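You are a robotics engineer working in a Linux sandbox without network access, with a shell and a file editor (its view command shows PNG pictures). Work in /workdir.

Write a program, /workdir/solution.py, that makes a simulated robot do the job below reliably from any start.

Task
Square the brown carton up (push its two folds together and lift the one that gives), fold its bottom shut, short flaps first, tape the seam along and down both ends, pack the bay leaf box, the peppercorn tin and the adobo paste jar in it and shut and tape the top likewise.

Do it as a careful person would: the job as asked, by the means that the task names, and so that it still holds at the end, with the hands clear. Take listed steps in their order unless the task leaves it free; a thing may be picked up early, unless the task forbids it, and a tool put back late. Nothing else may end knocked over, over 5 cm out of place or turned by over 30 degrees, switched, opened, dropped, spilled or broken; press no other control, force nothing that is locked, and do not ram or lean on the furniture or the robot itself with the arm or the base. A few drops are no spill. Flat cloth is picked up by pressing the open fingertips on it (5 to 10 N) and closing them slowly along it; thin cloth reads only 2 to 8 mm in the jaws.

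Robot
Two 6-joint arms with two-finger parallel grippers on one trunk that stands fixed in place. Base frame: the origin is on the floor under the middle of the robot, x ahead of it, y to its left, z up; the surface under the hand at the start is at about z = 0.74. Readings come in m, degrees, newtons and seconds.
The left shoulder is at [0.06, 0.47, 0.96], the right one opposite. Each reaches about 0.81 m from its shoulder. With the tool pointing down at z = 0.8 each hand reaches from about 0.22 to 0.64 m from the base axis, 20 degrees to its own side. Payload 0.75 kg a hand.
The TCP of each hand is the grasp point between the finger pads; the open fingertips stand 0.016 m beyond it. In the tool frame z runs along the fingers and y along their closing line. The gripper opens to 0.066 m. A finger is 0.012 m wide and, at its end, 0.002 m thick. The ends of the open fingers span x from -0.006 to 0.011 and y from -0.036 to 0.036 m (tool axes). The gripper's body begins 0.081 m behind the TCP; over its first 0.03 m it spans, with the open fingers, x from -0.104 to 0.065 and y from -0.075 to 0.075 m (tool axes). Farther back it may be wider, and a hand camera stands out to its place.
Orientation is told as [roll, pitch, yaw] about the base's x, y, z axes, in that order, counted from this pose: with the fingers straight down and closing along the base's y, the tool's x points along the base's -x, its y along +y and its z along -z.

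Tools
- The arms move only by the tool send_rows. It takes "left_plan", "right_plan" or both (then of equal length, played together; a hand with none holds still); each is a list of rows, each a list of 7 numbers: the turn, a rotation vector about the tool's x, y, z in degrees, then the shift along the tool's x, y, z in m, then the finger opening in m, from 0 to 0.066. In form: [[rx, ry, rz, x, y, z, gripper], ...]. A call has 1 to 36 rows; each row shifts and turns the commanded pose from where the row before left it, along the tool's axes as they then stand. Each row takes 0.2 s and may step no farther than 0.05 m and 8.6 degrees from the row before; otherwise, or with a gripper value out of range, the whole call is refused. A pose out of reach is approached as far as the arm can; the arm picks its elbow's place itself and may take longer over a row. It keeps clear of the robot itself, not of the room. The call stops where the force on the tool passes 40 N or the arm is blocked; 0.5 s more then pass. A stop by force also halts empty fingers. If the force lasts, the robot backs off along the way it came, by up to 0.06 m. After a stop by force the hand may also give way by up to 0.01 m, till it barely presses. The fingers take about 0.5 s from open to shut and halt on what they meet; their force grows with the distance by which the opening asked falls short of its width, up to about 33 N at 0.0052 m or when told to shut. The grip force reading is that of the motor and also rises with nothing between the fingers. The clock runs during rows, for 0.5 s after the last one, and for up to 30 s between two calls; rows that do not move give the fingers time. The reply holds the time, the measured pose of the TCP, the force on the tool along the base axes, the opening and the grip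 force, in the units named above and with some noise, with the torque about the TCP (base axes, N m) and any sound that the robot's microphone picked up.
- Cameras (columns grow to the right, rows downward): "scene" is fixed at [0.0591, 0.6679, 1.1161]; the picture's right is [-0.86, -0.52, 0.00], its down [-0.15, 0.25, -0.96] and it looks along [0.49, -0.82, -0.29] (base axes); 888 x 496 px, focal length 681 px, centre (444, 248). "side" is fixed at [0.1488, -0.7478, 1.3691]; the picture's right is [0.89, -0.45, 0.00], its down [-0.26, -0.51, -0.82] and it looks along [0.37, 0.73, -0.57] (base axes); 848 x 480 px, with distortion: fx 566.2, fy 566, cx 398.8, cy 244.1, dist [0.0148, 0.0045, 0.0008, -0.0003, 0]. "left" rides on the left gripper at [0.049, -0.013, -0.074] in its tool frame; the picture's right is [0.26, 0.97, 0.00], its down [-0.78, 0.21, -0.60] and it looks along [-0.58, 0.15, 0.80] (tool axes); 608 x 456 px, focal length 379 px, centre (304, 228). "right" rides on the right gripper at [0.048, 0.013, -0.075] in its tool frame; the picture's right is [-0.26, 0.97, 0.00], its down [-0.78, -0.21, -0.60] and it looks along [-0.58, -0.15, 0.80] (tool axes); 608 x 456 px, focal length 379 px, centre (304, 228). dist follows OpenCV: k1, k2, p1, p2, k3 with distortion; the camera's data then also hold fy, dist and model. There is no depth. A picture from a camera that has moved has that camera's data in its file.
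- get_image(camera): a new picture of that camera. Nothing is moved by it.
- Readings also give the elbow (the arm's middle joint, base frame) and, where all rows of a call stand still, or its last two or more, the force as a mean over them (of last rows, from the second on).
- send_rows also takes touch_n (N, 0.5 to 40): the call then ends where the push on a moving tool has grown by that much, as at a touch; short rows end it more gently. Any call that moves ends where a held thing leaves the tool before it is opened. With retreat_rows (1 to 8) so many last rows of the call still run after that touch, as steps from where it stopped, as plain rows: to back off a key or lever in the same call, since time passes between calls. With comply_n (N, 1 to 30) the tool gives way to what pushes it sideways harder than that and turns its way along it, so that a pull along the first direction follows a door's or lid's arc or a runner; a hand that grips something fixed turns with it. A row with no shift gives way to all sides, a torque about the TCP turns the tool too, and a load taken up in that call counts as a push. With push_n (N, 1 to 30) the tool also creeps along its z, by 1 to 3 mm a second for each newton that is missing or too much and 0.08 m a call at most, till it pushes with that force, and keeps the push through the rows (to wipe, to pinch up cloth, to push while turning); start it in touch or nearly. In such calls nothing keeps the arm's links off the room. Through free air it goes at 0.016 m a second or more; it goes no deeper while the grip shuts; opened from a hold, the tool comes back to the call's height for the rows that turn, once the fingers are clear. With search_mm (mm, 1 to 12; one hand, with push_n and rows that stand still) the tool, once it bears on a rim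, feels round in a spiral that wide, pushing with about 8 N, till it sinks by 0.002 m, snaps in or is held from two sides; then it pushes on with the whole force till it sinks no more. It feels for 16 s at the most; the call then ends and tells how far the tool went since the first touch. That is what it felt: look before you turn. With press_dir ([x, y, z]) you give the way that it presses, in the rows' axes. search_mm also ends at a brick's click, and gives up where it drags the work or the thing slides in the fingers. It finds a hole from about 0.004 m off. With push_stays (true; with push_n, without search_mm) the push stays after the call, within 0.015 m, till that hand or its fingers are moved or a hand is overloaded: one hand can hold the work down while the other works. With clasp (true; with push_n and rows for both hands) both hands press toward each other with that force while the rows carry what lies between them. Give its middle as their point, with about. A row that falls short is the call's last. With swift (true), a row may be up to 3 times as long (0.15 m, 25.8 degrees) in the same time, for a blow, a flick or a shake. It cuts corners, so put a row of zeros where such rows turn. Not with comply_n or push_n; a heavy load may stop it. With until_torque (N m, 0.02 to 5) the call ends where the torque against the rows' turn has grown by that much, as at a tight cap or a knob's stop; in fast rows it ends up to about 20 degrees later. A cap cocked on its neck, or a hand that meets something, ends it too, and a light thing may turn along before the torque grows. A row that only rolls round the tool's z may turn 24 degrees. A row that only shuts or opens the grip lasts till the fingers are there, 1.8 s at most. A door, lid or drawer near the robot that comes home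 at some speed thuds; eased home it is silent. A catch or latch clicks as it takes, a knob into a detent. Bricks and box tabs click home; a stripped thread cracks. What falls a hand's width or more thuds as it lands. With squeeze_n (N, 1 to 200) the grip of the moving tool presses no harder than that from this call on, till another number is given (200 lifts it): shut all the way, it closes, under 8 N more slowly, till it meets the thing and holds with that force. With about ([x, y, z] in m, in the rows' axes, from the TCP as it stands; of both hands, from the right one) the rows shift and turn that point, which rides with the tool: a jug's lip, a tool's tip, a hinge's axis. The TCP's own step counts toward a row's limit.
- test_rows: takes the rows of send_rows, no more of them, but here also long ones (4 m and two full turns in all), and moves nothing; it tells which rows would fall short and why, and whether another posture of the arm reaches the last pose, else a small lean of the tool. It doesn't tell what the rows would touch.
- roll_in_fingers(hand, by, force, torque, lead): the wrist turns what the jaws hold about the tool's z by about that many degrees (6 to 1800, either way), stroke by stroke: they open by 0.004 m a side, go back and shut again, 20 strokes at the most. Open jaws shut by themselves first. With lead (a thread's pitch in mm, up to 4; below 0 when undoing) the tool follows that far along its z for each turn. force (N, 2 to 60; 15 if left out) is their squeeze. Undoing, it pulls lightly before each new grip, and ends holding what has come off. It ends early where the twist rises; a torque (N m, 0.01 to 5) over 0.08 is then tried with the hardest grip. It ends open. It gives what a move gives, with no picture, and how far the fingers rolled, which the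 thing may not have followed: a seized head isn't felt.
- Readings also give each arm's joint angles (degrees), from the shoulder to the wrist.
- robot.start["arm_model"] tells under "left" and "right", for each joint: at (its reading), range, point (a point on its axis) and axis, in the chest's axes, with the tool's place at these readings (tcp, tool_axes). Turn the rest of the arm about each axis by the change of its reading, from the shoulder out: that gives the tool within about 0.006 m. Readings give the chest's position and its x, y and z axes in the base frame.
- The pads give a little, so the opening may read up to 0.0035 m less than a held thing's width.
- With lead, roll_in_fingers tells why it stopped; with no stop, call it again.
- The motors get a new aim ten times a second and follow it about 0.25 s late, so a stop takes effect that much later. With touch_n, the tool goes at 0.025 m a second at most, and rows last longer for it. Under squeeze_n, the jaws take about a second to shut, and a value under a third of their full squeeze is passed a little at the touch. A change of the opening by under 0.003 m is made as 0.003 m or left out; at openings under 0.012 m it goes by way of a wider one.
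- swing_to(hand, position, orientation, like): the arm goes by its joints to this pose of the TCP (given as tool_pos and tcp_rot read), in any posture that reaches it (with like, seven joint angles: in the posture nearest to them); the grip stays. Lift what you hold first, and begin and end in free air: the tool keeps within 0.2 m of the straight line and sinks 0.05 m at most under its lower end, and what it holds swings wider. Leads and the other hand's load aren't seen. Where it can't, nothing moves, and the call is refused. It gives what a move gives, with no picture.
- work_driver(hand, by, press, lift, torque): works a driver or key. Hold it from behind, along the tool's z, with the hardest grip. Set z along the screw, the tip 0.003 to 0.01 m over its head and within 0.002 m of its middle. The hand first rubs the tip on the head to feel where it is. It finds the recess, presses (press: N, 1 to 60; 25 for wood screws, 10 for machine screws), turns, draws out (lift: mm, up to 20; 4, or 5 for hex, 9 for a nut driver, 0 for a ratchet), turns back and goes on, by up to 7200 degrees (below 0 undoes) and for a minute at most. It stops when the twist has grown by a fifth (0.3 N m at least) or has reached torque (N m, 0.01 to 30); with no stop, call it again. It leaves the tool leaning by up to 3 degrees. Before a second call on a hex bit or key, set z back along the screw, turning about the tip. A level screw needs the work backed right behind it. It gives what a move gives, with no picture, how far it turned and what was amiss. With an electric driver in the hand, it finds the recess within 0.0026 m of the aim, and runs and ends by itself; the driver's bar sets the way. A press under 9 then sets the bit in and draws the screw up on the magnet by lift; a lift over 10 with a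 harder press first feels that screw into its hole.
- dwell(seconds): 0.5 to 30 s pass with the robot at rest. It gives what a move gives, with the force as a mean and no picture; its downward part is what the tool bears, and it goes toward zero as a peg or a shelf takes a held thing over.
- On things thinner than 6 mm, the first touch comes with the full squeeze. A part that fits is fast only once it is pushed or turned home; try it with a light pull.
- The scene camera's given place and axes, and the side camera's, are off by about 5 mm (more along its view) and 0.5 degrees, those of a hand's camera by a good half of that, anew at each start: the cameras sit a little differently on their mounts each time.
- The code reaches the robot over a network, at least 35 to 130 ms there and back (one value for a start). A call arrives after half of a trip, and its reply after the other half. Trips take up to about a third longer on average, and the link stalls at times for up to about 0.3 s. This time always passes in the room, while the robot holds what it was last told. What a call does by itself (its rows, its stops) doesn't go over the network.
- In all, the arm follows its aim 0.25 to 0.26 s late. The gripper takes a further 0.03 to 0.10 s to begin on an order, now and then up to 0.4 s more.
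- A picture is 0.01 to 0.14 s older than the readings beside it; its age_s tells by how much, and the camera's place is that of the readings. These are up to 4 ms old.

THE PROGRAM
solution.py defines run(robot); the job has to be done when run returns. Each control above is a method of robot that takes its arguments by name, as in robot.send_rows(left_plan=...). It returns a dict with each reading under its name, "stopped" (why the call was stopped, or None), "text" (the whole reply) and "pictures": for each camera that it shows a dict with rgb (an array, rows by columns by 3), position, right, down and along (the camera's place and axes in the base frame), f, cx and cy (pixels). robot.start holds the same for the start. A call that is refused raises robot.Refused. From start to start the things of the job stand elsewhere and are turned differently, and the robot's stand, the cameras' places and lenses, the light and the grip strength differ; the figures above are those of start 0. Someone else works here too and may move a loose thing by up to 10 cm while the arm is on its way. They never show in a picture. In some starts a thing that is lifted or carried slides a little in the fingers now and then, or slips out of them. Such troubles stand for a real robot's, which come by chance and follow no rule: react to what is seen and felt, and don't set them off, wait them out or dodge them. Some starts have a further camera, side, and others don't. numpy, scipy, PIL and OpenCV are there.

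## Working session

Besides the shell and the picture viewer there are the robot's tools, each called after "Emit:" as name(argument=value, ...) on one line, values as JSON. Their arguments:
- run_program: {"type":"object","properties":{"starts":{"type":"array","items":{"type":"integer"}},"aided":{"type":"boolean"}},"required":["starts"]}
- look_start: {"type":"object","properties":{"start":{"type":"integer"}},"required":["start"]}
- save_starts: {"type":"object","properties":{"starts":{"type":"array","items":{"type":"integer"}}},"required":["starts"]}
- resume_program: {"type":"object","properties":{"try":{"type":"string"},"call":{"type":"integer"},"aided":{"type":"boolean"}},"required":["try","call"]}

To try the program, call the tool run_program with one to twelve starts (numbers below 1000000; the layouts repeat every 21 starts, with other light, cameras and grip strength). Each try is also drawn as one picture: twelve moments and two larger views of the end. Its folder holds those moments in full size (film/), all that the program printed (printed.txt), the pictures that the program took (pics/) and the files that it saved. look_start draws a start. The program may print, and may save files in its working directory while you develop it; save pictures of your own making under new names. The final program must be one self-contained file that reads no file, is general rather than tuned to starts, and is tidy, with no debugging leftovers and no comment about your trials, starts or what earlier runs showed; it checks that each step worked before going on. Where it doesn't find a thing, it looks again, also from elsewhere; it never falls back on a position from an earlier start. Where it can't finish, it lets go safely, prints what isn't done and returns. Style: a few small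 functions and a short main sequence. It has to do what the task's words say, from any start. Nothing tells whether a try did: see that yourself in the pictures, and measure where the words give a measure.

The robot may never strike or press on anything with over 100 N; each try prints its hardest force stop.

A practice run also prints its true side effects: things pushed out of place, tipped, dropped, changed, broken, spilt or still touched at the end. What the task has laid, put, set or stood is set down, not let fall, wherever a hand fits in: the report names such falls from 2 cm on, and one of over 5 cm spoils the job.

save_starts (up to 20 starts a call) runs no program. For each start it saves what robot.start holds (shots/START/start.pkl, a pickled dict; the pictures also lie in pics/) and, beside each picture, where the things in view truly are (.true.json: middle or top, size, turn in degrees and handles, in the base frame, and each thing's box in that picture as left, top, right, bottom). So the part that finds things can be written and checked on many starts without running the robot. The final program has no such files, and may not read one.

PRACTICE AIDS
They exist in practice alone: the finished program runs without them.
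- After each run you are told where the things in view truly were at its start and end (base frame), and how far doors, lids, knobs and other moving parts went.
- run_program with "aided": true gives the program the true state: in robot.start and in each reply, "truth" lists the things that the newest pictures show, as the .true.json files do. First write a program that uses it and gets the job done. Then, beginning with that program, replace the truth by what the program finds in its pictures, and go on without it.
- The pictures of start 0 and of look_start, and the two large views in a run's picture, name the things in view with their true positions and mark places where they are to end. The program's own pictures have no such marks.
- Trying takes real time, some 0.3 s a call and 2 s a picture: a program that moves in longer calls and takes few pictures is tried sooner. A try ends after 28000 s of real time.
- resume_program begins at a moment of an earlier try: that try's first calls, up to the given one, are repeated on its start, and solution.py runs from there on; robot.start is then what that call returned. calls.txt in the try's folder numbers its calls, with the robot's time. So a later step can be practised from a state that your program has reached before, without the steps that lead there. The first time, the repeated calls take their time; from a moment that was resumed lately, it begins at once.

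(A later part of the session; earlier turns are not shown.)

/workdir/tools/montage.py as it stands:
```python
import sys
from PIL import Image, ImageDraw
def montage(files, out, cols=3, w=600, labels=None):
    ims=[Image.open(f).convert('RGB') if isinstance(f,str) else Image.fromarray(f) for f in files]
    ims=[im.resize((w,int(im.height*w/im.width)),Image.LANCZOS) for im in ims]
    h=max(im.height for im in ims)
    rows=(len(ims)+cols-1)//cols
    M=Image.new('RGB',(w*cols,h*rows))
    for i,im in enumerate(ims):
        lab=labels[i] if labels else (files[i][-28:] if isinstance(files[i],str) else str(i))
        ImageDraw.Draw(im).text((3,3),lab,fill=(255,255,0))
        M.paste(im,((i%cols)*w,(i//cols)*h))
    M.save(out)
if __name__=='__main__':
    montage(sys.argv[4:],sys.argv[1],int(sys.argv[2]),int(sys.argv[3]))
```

View /workdir/view/a.png

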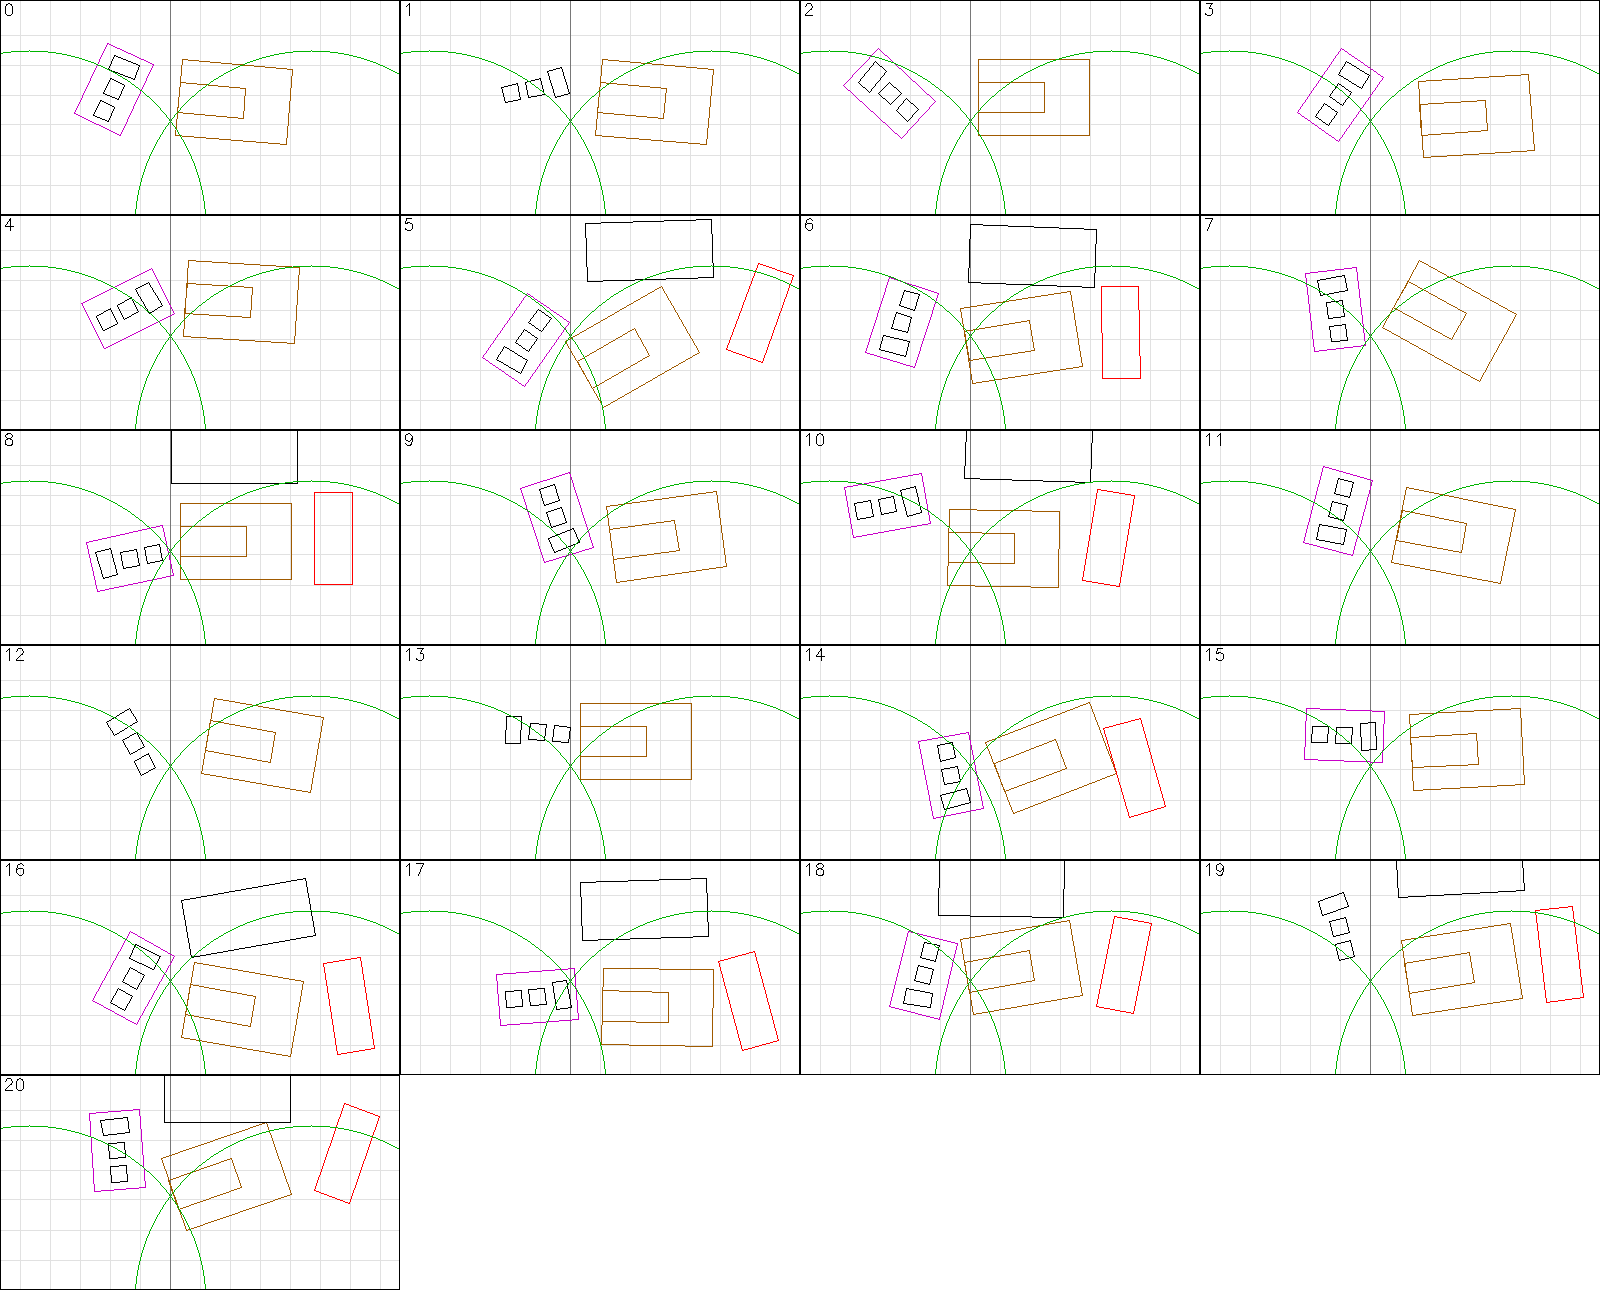

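```bash
cd /workdir && cat src/c_see.py src/d_survey.py
```

```text
# ---------------------------------------------------------------- pictures

def mount(side):
    """Place and axes (right, down, along) of a hand camera in the tool's frame."""
    s = 1 if side == 'left' else -1
    return V(0.0484, -0.0126 * s, -0.0741), frame(V(-0.5775, 0.153 * s, 0.802), V(0.2565 * s, 0.9665, 0))


def camera_pose(side, q, errors):
    p, R = forward(side, q + errors[:6])
    place, axes = mount(side)
    return p + R @ (place + errors[6:9]), R @ spin(errors[9:]) @ axes


def looking(side, eye, spot, roll):
    """The tool's pose that puts its camera at eye, with spot in the free part of the picture."""
    place, axes = mount(side)
    along = unit(spot - eye)
    camera = frame(along, np.cross(turn(Z, roll) @ X, along)) @ rx(math.radians(-8))
    R = camera @ axes.T
    return eye - R @ place, R


def finger_corners(opening):
    """Corners of the two fingers' hulls in the tool's frame."""
    half = opening / 2
    section = [(x, half + y, z) for z, xs, ys in ((0.016, (-0.002, 0.007), (0, 0.002)),
                                                  (-0.036, (-0.022, 0.033), (0.003, 0.024)),
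                                                  (-0.06, (-0.022, 0.033), (0.005, 0.026)))
               for x in xs for y in ys]
    return [np.array(section) * V(1, s, 1) for s in (1, -1)]


def sample(image, pixels, outside=0):
    return map_coordinates(image, [pixels[..., 1], pixels[..., 0]], order=1, cval=outside)


class View:
    """A picture from a hand camera."""

    def __init__(self, arm, picture):
        self.arm = arm
        self.focal, self.centre = picture['f'], V(picture['cx'], picture['cy']) - 0.5
        place, axes = mount(arm.side)
        R = np.column_stack([picture['right'], picture['down'], picture['along']]) @ axes.T
        self.q = refine(arm.side, arm.reading, picture['position'] - R @ place, R)
        self.rgb = cv2.GaussianBlur(picture['rgb'].astype(np.float32), (0, 0), 0.7)
        self.hidden = np.ones(self.rgb.shape[:2], np.float32)
        self.hidden[3:-3, 3:-3] = 0
        for corners in finger_corners(arm.opening):
            hull = cv2.convexHull(self.pixels(corners, (place, axes)).astype(np.int32))
            cv2.fillConvexPoly(self.hidden, hull, 1)
            cv2.polylines(self.hidden, [hull], True, 1, 34)

    @property
    def pose(self):
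        return camera_pose(self.arm.side, self.q, self.arm.errors)

    def pixels(self, points, pose=None):
        place, axes = pose or self.pose
        seen = (points - place) @ axes
        return seen[..., :2] / np.maximum(seen[..., 2:], 0.005) * self.focal + self.centre

    def tint(self, blur=1.0):
        """Log ratios of red to green and of green to blue: colour whatever the brightness."""
        return -np.diff(np.log(cv2.GaussianBlur(self.rgb, (0, 0), blur) + 2), axis=2)

    def commonest(self, low, high):
        """The commonest tint within a range."""
        tints = self.tint(1.5)[(self.hidden == 0) & (self.rgb.mean(2) > 45)]
        bins = [np.arange(a, b, 0.01) for a, b in zip(low, high)]
        counts = cv2.GaussianBlur(np.histogram2d(*tints.T, bins)[0], (0, 0), 1.5, borderType=cv2.BORDER_CONSTANT)
        return V(*low) + 0.01 * (V(*np.unravel_index(counts.argmax(), counts.shape)) + 0.5)

    def likeness(self, tint, spread):
        """From 0 to 1: how near each pixel comes to a tint."""
        return np.exp(-(((self.tint() - tint) / spread) ** 2).sum(2) / 2).astype(np.float32) * (self.rgb.max(2) > 22)

    def from_above(self, image, height, middle, size, cell):
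        """image laid out on a level plane (rows along x, columns along y), zero where it is hidden."""
        steps = np.arange(-size, size + cell / 2, cell)
        grid = np.stack(np.broadcast_arrays(middle[0] + steps[:, None], middle[1] + steps, height), -1)
        return sample(image * (1 - self.hidden), self.pixels(grid)).astype(np.float32), grid


def best_match(plan, grid, shape, yaws):
    """Score, place and yaw at which shape (a function of two coordinates) best matches a plan view."""
    cell = grid[1, 0, 0] - grid[0, 0, 0]
    steps = np.arange(-round(0.26 / cell), round(0.26 / cell) + 1) * cell
    best = (-np.inf, None, None)
    for yaw in yaws:
        c, s = cosd(yaw), sind(yaw)
        kernel = shape(c * steps[:, None] + s * steps, c * steps - s * steps[:, None]).astype(np.float32)
        scores = cv2.filter2D(plan, -1, kernel, borderType=cv2.BORDER_CONSTANT) / np.abs(kernel).sum()
        at = np.unravel_index(scores.argmax(), scores.shape)
        if scores[at] > best[0]:
            best = (scores[at], grid[at], yaw)
    return best


def find_edges(view, image, pixels, normals, reach, least):
    """Along each normal, the pixel where image drops most, and whether the drop is clear."""
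    steps = np.arange(-reach, reach + 0.01, 0.25 if reach < 5 else 0.5)
    line = pixels[:, None] + normals[:, None] * steps[:, None]
    drop = sample(image, line - normals[:, None]) - sample(image, line + normals[:, None])
    drop[sample(view.hidden, line, 1) > 0] = 0
    at = drop.argmax(1)
    return line[np.arange(len(line)), at], (drop.max(1) > least) & (at > 0) & (at < len(steps) - 1)


# ---------------------------------------------------------------- the flat carton, and calibration on it

LONG, WIDE, HIGH, FLAP, BOARD = 0.22, 0.15, 0.101, 0.076, 0.0035
CARD_SPREAD = V(0.05, 0.07)


def flat_outline():
    """Points on the flat carton's upper edges, and the outward direction at each.

    The frame stands on the table under the middle of the front wall, x toward the right fold.
    """
    edges = [((-0.11, 0.046), (-0.11, -0.046)), ((0.26, -0.046), (0.26, 0.046))]
    for left, right, end in ((-0.107, 0.037, 0.123), (0.043, 0.257, 0.127)):
        corners = [(right, 0.052), (right, end), (left, end), (left, 0.052)]
        for a, b in zip(corners, corners[1:]):
            edges += [(a, b), ((b[0], -b[1]), (a[0], -a[1]))]
    points, outward = [], []
    for a, b in np.array(edges):
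        n = int(np.linalg.norm(b - a) / 0.006)
        for t in (np.arange(n) + 0.5) / n:
            x, y = a + (b - a) * t
            points.append((x, y, min(0.0125, 0.0081 + 0.035 * (x + 0.11))))
            outward.append(unit(np.cross(np.r_[b - a, 0], Z)))
    return np.array(points), np.array(outward)


def spot_flat(view):
    """Rough place and yaw of the flat carton in a picture, or None."""
    card = view.likeness(view.commonest((0.17, 0.3), (0.5, 0.62)), CARD_SPREAD)
    plan, grid = view.from_above(2 * card - 1, TABLE + 0.01, V(0.45, -0.15), 0.5, 0.005)
    inside = lambda u, v, rim: (np.abs(u) < 0.185 + rim) & (np.abs(v) < 0.125 + rim)
    score, middle, yaw = best_match(plan, grid, lambda u, v: 2 * inside(u, v, 0) - 1 * inside(u, v, 0.03),
                                    np.arange(-180, 0, 3))
    return (V(*middle[:2], TABLE) - 0.075 * turn(Z, yaw) @ X, yaw) if score > 0.25 else None


def locate_camera(view):
    """The camera's pose in the flat carton's frame and the covariance of that, or None."""
    rough = spot_flat(view)
    if rough is None:
        return None
    B, (place, axes) = turn(Z, rough[1]), view.pose
    pose = lambda x: (B.T @ (place - rough[0]) + x[:3], spin(x[3:]) @ B.T @ axes)
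    points, outward = flat_outline()
    slot = (np.abs(points[:, 0] - 0.04) < 0.004) & (np.abs(outward[:, 0]) > 0.5)
    warmth, x = view.rgb[..., 0] - view.rgb[..., 2], np.zeros(6)
    for reach in (28, 15, 8, 4, 2.5, 2.5):
        pixels = view.pixels(points, pose(x))
        along = view.pixels(points + 0.001 * np.cross(Z, outward), pose(x)) - pixels
        normals = along[:, ::-1] * V(-1, 1) / np.linalg.norm(along, axis=1)[:, None]
        found, clear = find_edges(view, warmth, pixels, normals, reach, 8)
        clear &= ~slot | (reach < 10)
        miss = lambda x: ((view.pixels(points[clear], pose(x)) - found[clear]) * normals[clear]).sum(1)
        fit = least_squares(lambda x: np.r_[miss(x), x[:3] / 0.02, x[3:] / 0.06], x,
                            loss='cauchy', f_scale=max(0.5, reach / 6))
        x = fit.x
    return (*pose(x), np.linalg.inv(fit.jac.T @ fit.jac)) if (np.abs(miss(x)) < 0.8).sum() > 70 else None


ERROR_SIZES = np.r_[np.radians([1.5, 0.5, 0.5, 3, 2, 3]), [0.003] * 3, np.radians([0.3] * 3)]


def adjust(sightings, origin, yaw):
    """Errors of both arms and the carton's pose that explain all sightings, and each one's misfit."""
    weights = [np.linalg.cholesky(np.linalg.inv(0.5 * spread + np.diag([4e-4] * 3 + [1.2e-3] * 3) ** 2)).T
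               for _, (_, _, spread) in sightings]

    def unpack(x):
        errors = {'left': x[:12] * ERROR_SIZES, 'right': x[12:24] * ERROR_SIZES}
        return errors, origin + V(x[24], x[25], 0) * 0.05, yaw + 10 * x[26]

    def misfits(x):
        errors, place, heading = unpack(x)
        B = rz(math.radians(heading))
        for (view, (eye, axes, _)), weight in zip(sightings, weights):
            p, R = camera_pose(view.arm.side, view.q, errors[view.arm.side])
            yield weight @ np.r_[B.T @ (p - place) - eye, rotvec(B.T @ R @ axes.T)]

    x = least_squares(lambda x: np.concatenate([*misfits(x), x]), np.zeros(27), loss='soft_l1', f_scale=2).x
    return *unpack(x), np.array([np.linalg.norm(m) for m in misfits(x)])


PARKED = {'left': V(0.33, 0.42, 1.08), 'right': V(0.33, -0.56, 1.08)}
CALIBRATION_VIEWS = {
    'right': [((0.40, -0.06, 1.05), 160), ((0.24, -0.19, 1.07), 40), ((0.26, -0.03, 1.05), -70),
              ((0.30, -0.54, 1.03), -40), ((0.34, -0.52, 1.02), -140)],
    'left': [((0.22, 0.06, 1.08), 50), ((0.45, 0.07, 1.02), 60), ((0.27, 0.02, 1.04), -70),
             ((0.36, -0.07, 1.05), 180), ((0.48, 0.22, 1.03), -100)]}
EASY_WRIST = V(0, 0, 1.5, 0, 1.5, 0)


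def park(arm):
    return arm.swing(PARKED[arm.side], DOWN, OPEN, EASY_WRIST)


def view_from(rig, arm, eye, spot, roll=0):
    rig.move(**{arm.side: arm.swing(*looking(arm.side, V(*eye), spot, roll), OPEN, EASY_WRIST)})
    return rig.look(arm)


def calibrate(rig):
    """Finds the flat carton, and from several views of it the errors of both arms."""
    rig.move(left=park(rig.left))
    for spot in (V(0.42, -0.24, TABLE), V(0.42, -0.05, TABLE), V(0.42, -0.42, TABLE)):
        rough = spot_flat(view_from(rig, rig.right, (0.3, spot[1], 1.17), spot, 90))
        if rough:
            break
    else:
        raise Trouble('the flat carton was not found')
    middle = rough[0] + 0.07 * turn(Z, rough[1]) @ X
    sightings = []
    for arm in (rig.right, rig.left):
        for eye, roll in CALIBRATION_VIEWS[arm.side]:
            view = view_from(rig, arm, eye, middle, roll)
            sightings.append((view, locate_camera(view)))
        rig.move(**{arm.side: park(arm)})
    errors, origin, yaw, misfits = adjust([s for s in sightings if s[1]], *rough)
    for arm in (rig.left, rig.right):
        arm.errors = errors[arm.side]
    return origin, yaw, misfits
```

```bash
cd /workdir && cat dev/e5.py dev/e6.py dev/e12.py dev/e13.py dev/e14.py tools/lib.py
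```

```text
RESUME = ('008_start10', 'cal')
def main(rig, L, R, o, yaw):
    pics('side'); B = turn(Z, yaw); u, v = B[:, 0], B[:, 1]; W = lambda a, b, z: o + B @ V(a, b, z)
    def l(a, z, f=NONE, t=25):
        RL = frame(u * sind(t) - Z * cosd(t), -u); return (W(a, 0, z) - RL @ V(0.007, 0, 0.016), RL, 0, f)
    def r(th, f=NONE, out=0, up=0):
        t = np.interp(th, (30, 75), (25, 16)); deep = np.interp(th, (12, 45), (-0.0035, 0.004))
        a, z = 0.112 + 0.15 * cosd(th) + out, 0.005 + 0.15 * sind(th) + up
        RR = frame(-u * sind(t) - Z * cosd(t), -v); s = np.sign(RR[:, 1] @ u)
        return (W(a, 0, z) - RR @ V(0.0025, s * 0.033, 0.016 - deep), RR, OPEN, f)
    wall = lambda: SPY.truth['left wall']['now']
    rig.move(left=L.swing(*l(-0.13, 0.07)[:3], EASY_WRIST), right=R.swing(*r(0, NONE, .01, .09)[:3], EASY_WRIST))
    rig.move(left=L.line(l(-0.128, 0.012), step=0.02), right=R.line(r(0, NONE, .012, .02), step=0.02)); rig.settle(L, R)
    rig.move(left=L.line(l(-0.128, -.001, -Z), step=0.005), right=R.line(r(0, NONE, .012, .0), step=0.005)); show('down')
    o = o - u * 0.008
    rig.move(right=R.line(r(0, NONE, 0, .0), step=0.005))
    rig.move(left=L.line(l(-0.12, -.001, 18 * u - Z)), right=R.line(r(0, -18 * u, 0, .0))); show('in')
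    for th in (8, 16, 30, 45, 60, 75, 84):
        F = np.interp(th, (10, 20, 45, 90), (18, 12, 6, 4)); d = unit(u * (0.22 + 0.15 * cosd(th)) + Z * 0.15 * sind(th))
        rig.move(left=L.line(l(-0.12, -.001, F * (d @ u) * u - Z, np.interp(th, (30, 75), (25, 38)))), right=R.line(r(th, -F * d, 0, np.interp(th, (15, 60), (0, -0.003))), step=0.008)); show(f'arc {th}')
        if wall() < th - 12: return
    rad = lambda th, N=None: -(N or np.interp(th, (95, 125), (14, 4))) * (u * cosd(th) + Z * sind(th)) + 1.5 * (Z * cosd(th) - u * sind(th))
    rig.move(right=R.line(r(84, rad(84), 0, -0.006))); show('press'); pics('side', 'scene')
    rig.move(left=L.line(l(-0.14, 0.005, NONE, 38), l(-0.22, 0.06, NONE, 38), l(-0.3, 0.12, NONE, 38))); show('left gone')
    checkpoint('press', o=o, yaw=yaw)
    for top in (100, 115, 130):
        rig.move(right=R.line(*[r(th, rad(th), 0, -0.006) for th in np.linspace(top - 12, top, 4)], step=0.012)); show(f'to {top}')
    for th in (120, 110, 100, 90):
        rig.move(right=R.line(r(th, rad(th, 4), 0, -0.006), step=0.008)); show(f'back {th}')
    rig.move(right=R.line(r(90, NONE, 0.004, 0.005), r(90, NONE, 0.02, 0.05), step=0.008)); show('free'); SPY.dwell(seconds=20); show('later')
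    pics('side', 'scene'); checkpoint('sq', o=o, yaw=yaw)
RESUME = ('016_start10', 'press')
def main(rig, L, R, o, yaw):
    B = turn(Z, yaw); u, v = B[:, 0], B[:, 1]; W = lambda a, b, z: o + B @ V(a, b, z)
    def r(th, f=NONE, out=0, up=0):
        t = 16; deep = 0.004
        a, z = 0.112 + 0.15 * cosd(th) + out, 0.005 + 0.15 * sind(th) + up
        RR = frame(-u * sind(t) - Z * cosd(t), -v); s = np.sign(RR[:, 1] @ u)
        return (W(a, 0, z) - RR @ V(0.0025, s * 0.033, 0.016 - deep), RR, OPEN, f)
    f = lambda th: -np.interp(th, (85, 95, 105, 120), (10, 7, 4, 2.5)) * Z - u * np.interp(th, (85, 105), (2, 0))
    for top in (96, 108, 120, 132, 144, 150):
        rig.move(right=R.line(*[r(th, f(th), 0, -0.004) for th in np.linspace(max(top - 12, 85) if top < 150 else 145, top, 4)], step=0.012)); show(f'to {top}')
    pics('side')
    for th in (135, 120, 110, 100, 95, 90):
        rig.move(right=R.line(r(th, NONE, 0, 0.002), step=0.008)); show(f'back {th}')
    rig.move(right=R.line(r(90, NONE, 0.004, 0.01), r(90, NONE, 0.02, 0.05), step=0.008)); show('free'); SPY.dwell(seconds=20); show('later')
    pics('side', 'scene'); checkpoint('sq', o=o, yaw=yaw)
RESUME = ('032_start10', 'deep')
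def main(rig, L, R, rim, S):
    pics('side'); rim, S = live(0.177); W = lambda a, b, z: rim + S @ V(a, b, z)
    up = lambda k, h: (k[0] + Z * h, *k[1:])
    def near(an, F=0, r=0.062):
        n = V(0, cosd(an), -sind(an)); tip = V(-0.005, -(0.0767 - r * sind(an)), r * cosd(an)) - n * 0.002
        Rt = pointing(-40, np.interp(an, (0, 40, 70), (66, 58, 54)))
        return W(*tip) - Rt @ V(0.002, 0, 0.016), Rt, 0, S @ n * F - Z * F * 0.3 * cosd(an)
    Rt = S @ frame(-Z * cosd(7) - Y * sind(7), -Y)
    k = lambda z, g, F=0: (W(0, 0.028, z) - Rt @ V(0.002, 0, 0.016), Rt, g, -Z * F)
    rig.move(left=L.line((L.goal[0] + V(-0.08, 0.03, 0.14),)))
    rig.move(left=L.swing(*up(near(-30), 0.12)[:3], EASY_WRIST))
    rig.move(left=L.line(near(-20)), right=R.line(k(0.12, 0.048), k(0.035, 0.048), k(0.012, 0.048))); rig.settle(L, R); show('above')
    rig.move(right=R.line(k(0.012, OPEN))); show('open')
    g = OPEN
    for z, F in ((8, 4), (4, 8), (0, 10), (-4, 11), (-8, 11), (-12, 10), (-16, 9), (-20, 8), (-24, 6), (-27, 5)):
        if R.opening + 0.004 < g - 0.003: g = R.opening + 0.004
        rig.move(right=R.line(k(z / 1000, g, F), step=0.004)); show(f'z {z} g {g * 1000:.0f}')
    checkpoint('wedge', rim=rim, S=S)
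    for top, F in ((0, 0), (5, 3), (10, 5), (15, 7), (20, 7), (27, 7), (35, 6), (43, 5), (52, 5), (61, 5), (70, 5)):
        rig.move(left=L.line(near(top, F), step=0.006)); show(f'long {top} {F}')
    pics('side')
    rig.move(left=L.line(*[near(a) for a in range(65, -1, -5)])); show('left off')
    rig.move(right=R.line(k(-0.02, 0.03), k(0.1, 0.03), step=0.01)); show('out')
    checkpoint('near', rim=rim, S=S)
RESUME = ('036_start10', 'wedge')
def main(rig, L, R, rim, S):
    pics('side'); rim, S = live(0.177); W = lambda a, b, z: rim + S @ V(a, b, z)
    up = lambda k, h: (k[0] + Z * h, *k[1:])
    def near(an, F=0, r=0.063):
        n = V(0, cosd(an), -sind(an)); tip = V(-0.005, -(0.0767 - r * sind(an)), r * cosd(an)) - n * 0.002
        Rt = pointing(-40, np.interp(an, (0, 40, 70), (68, 60, 54)))
        return W(*tip) - Rt @ V(0.002, 0, 0.016), Rt, 0, S @ n * F
    for top, F in ((0, 0), (5, 3), (10, 6), (15, 8.5), (20, 9), (25, 9), (30, 8), (36, 7), (43, 6), (52, 5), (61, 5), (70, 5)):
        rig.move(left=L.line(near(top, F), step=0.006)); show(f'long {top} {F}')
    pics('side')
    rig.move(left=L.line(*[near(a) for a in range(65, -1, -5)])); show('left off')
    rig.move(right=R.line((R.goal[0] + Z * 0.006, None, 0.03, NONE), (R.goal[0] + Z * 0.12,), step=0.01)); show('out')
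    checkpoint('near', rim=rim, S=S)
RESUME = ('037_start10', 'near')
def main(rig, L, R, rim, S):
    pics('side'); rim, S = live(0.177); W = lambda a, b, z: rim + S @ V(a, b, z)
    def brace(gap=0, F=0):
        Rt = pointing(-40, 68)
        return W(0.01, -0.0775 - gap, -0.012) - Rt @ V(0.002, 0, 0.016), Rt, 0, S @ Y * F
    far = lambda an, F=0, D=0, g=0.03: pad(W(0.015, 0.0757, 0), -S[:, 1], -S[:, 0], an, F, D, np.interp(an, (50, 80), (0, -12)), g, np.interp(an, (50, 90), (0.064, 0.052)))
    def near(an, F=0, D=0):
        r = np.interp(an, (40, 90), (0.062, 0.047)); Rt = S.T @ pointing(-85, 48)
        tip = V(-0.085, -0.0757 + r * sind(an) - 0.002 * cosd(an), r * cosd(an) + 0.002 * sind(an))
        return W(*tip) - S @ Rt @ V(0.007, -np.sign(Rt[1, 1]) * 0.033, 0.016), S @ Rt, OPEN, S @ V(0, cosd(an), -sind(an)) * F - Z * D
    rig.move(left=L.line(brace(0.02)), right=R.line(up(far(-10), 0.04)))
    rig.move(right=R.line(far(-10))); rig.settle(L, R); show('ready')
    rig.move(left=L.line(brace(), step=0.007), right=R.line(far(0), step=0.007))
    for top, F, D in ((5, 3, 1), (10, 5.5, 2.5), (15, 7.5, 4), (22, 6.5, 3.5), (30, 5.5, 2.5), (40, 5, 1.5), (50, 5, 1), (60, 5, 1), (70, 5, 1), (80, 5.5, 1), (90, 6, 2)):
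        rig.move(left=L.line(brace(0, F * cosd(top)), step=0.006), right=R.line(far(top, F, D), step=0.006)); show(f'far {top} {F}')
    rig.move(right=R.line(far(90, 6, 2, 0), step=0.005)); show('closed')
    if not DRY and SPY.truth['back bottom flap']['now'] < 80: return
    rim, S = live(0.177)
    rig.move(left=L.line(brace(0.03), (brace(0.03)[0] + V(0, 0.12, 0.12),)))
    rig.move(left=L.swing(near(25)[0] + V(0, 0.06, 0.08), near(25)[1], OPEN, EASY_WRIST))
    rig.move(left=L.line(up(near(25), 0.03), near(28))); rig.settle(L); show('left ready')
    for top, F, D in ((38, 1, 0), (48, 2.5, 0), (58, 3.5, 0), (68, 4.5, 0), (78, 5.5, 0), (90, 6, 2), (90, 6, 8)):
        rig.move(left=L.line(near(top, F, D), step=0.006)); show(f'near {top} {F}')
    rig.move(right=R.line((R.goal[0], None, None, NONE), (R.goal[0] + Z * 0.1,), step=0.01)); show('out')
    pics('side'); rim, S = live(0.177)
    checkpoint('held', rim=rim, S=S)
import sys, pickle, json, glob, time
sys.path.insert(0,'/workdir/tools')
for _f in sorted(glob.glob('/workdir/src/[a-x]_*.py')): exec(compile(open(_f).read(),_f,'exec'))
np.set_printoptions(precision=4, suppress=True, linewidth=170)
from montage import montage
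def layout(s):
    T={}
    for f in glob.glob(f'/workdir/shots/{s}/pics/*.true.json'):
        for t in json.load(open(f))['things']: T[t['name'].replace('brown carton ','')]=t
    i=T['inside']; B=turn(Z,i['yaw']); c=V(*i['top'][:2],TABLE)+B@V(0,0.0447,0)
    return T,c,i['yaw']
def rectify(view,o,ea,eb,ra,rb,res,grid=0.01,gamma=0.7):
    a=np.arange(ra[0],ra[1],res); b=np.arange(rb[1],rb[0],-res); A,B=np.meshgrid(a,b)
    u=view.pixels(o+A[...,None]*ea+B[...,None]*eb).astype(np.float32)
    im=cv2.remap(view.rgb,u[...,0],u[...,1],cv2.INTER_CUBIC); im=(255*(np.clip(im,0,255)/255.)**gamma).astype(np.uint8)
    if grid:
        ov=im.copy()
        for k in range(int(np.ceil(ra[0]/grid)),int(ra[1]/grid)+1):
            x=int(round((k*grid-ra[0])/res)); cv2.line(ov,(x,0),(x,len(b)),(0,255,255) if k%5==0 else (0,90,255),1)
        for k in range(int(np.ceil(rb[0]/grid)),int(rb[1]/grid)+1):
            y=int(round((rb[1]-k*grid)/res)); cv2.line(ov,(0,y),(len(a),y),(0,255,255) if k%5==0 else (0,90,255),1)
        im=cv2.addWeighted(im,0.7,ov,0.3,0)
        for k in range(int(np.ceil(ra[0]/grid/5)),int(ra[1]/grid/5)+1): cv2.putText(im,str(int(round(k*5000*grid))),(int((k*5*grid-ra[0])/res),12),0,0.45,(255,255,0))
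        for k in range(int(np.ceil(rb[0]/grid/5)),int(rb[1]/grid/5)+1): cv2.putText(im,str(int(round(k*5000*grid))),(0,int((rb[1]-k*5*grid)/res)),0,0.45,(255,255,0))
    return im
def loadpic(f):
    p=json.load(open(f.replace('.png','.json'))); p={k:np.array(v) if isinstance(v,list) else v for k,v in p.items()}; p['rgb']=cv2.imread(f)[...,::-1].copy(); return p
class FakeArm:
    def __init__(s,side,pic,errors,opening=OPEN,near=None):
        s.side=side; s.errors=errors; s.opening=opening; place,axes=mount(side)
        R=np.column_stack([pic['right'],pic['down'],pic['along']])@axes.T; U,_,W=np.linalg.svd(R); R=U@W
        s.reading=near if near is not None else inverse(side,pic['position']-R@place,R)
```

```bash
cd /workdir && python3 tools/montage.py view/a.png 4 440 $(for s in 5 16 18 6 27 8 20 52; do ls runs/008_start$s/pics/*right.png | sed -n 2p; done) $(for s in 5 16 18 8; do ls runs/008_start$s/pics/*left.png | sed -n 7p; done)
```

```text
(no output)
```

View /workdir/view/a.png

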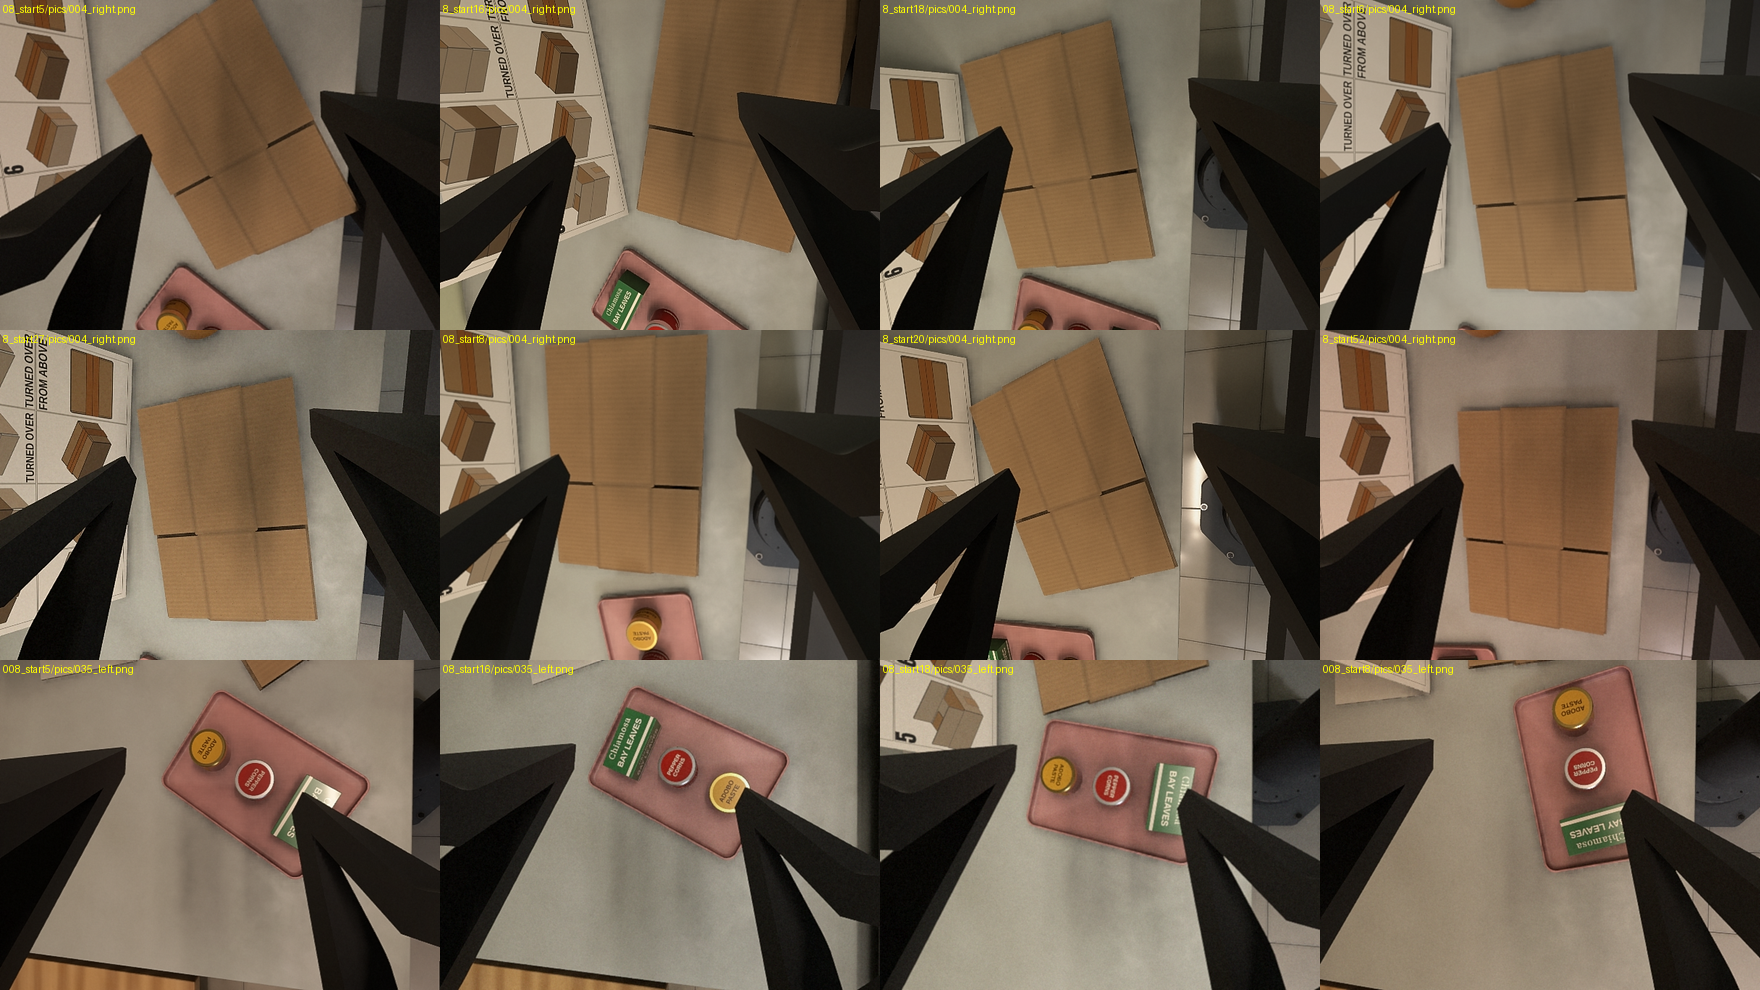

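```bash
cd /workdir && ls && ls src dev tools && wc -l src/*.py dev/*.py tools/*.py && cat mk.sh lg last
```

```text
calib1.pkl
dev
last
lg
mk.sh
pics
runs
shots
solution.py
src
start0
tools
view
dev:
core.py
drv.py
drv0.py
e1.py
e10.py
e11.py
e12.py
e13.py
e14.py
e15.py
e16.py
e17.py
e18.py
e19.py
e2.py
e3.py
e4.py
e5.py
e6.py
e7.py
e8.py
e9.py
f0.py
harness.py
lib0.py

src:
a_geo.py
b_arm.py
c_see.py
d_survey.py

tools:
calib1.py
calib2.py
calib3.py
calib4.py
common.py
crop.py
dry.py
gunreach.py
lagfit.py
lagfit2.py
layouts.py
lib.py
montage.py
pickviews.py
plotlay.py
servo1.py
stiff.py
   150 src/a_geo.py
   145 src/b_arm.py
   192 src/c_see.py
    40 src/d_survey.py
    51 dev/core.py
   105 dev/drv.py
    40 dev/drv0.py
    24 dev/e1.py
    21 dev/e10.py
    10 dev/e11.py
    25 dev/e12.py
    14 dev/e13.py
    27 dev/e14.py
    22 dev/e15.py
    24 dev/e16.py
     8 dev/e17.py
    12 dev/e18.py
    15 dev/e19.py
    26 dev/e2.py
    19 dev/e3.py
    72 dev/e4.py
    31 dev/e5.py
    16 dev/e6.py
    41 dev/e7.py
    31 dev/e8.py
    24 dev/e9.py
    28 dev/f0.py
    66 dev/harness.py
    17 dev/lib0.py
    62 tools/calib1.py
    35 tools/calib2.py
    26 tools/calib3.py
    19 tools/calib4.py
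    32 tools/common.py
     8 tools/crop.py
    50 tools/dry.py
    18 tools/gunreach.py
    24 tools/lagfit.py
    30 tools/lagfit2.py
     8 tools/layouts.py
    32 tools/lib.py
    15 tools/montage.py
    45 tools/pickviews.py
    29 tools/plotlay.py
    21 tools/servo1.py
    15 tools/stiff.py
  1765 total
#!/bin/sh
cd /workdir; cat src/[a-x]_*.py dev/harness.py dev/f0.py dev/$1.py > solution.py; python3 -c "import ast;ast.parse(open('solution.py').read())"
#!/bin/sh
cd /workdir; d=$(ls -d runs/*${1:-start}* | tail -1); echo $d; sed -e 's/ o0//g' $d/log.txt | cut -c1-${2:-190}
#!/bin/sh
# last N cols width : montage of the last N pictures of the newest run
cd /workdir; python3 tools/montage.py view/a.png ${2:-2} ${3:-600} $(ls $(ls -d runs/*${4:-start}* | tail -1)/pics/*.png | tail -$1)
```

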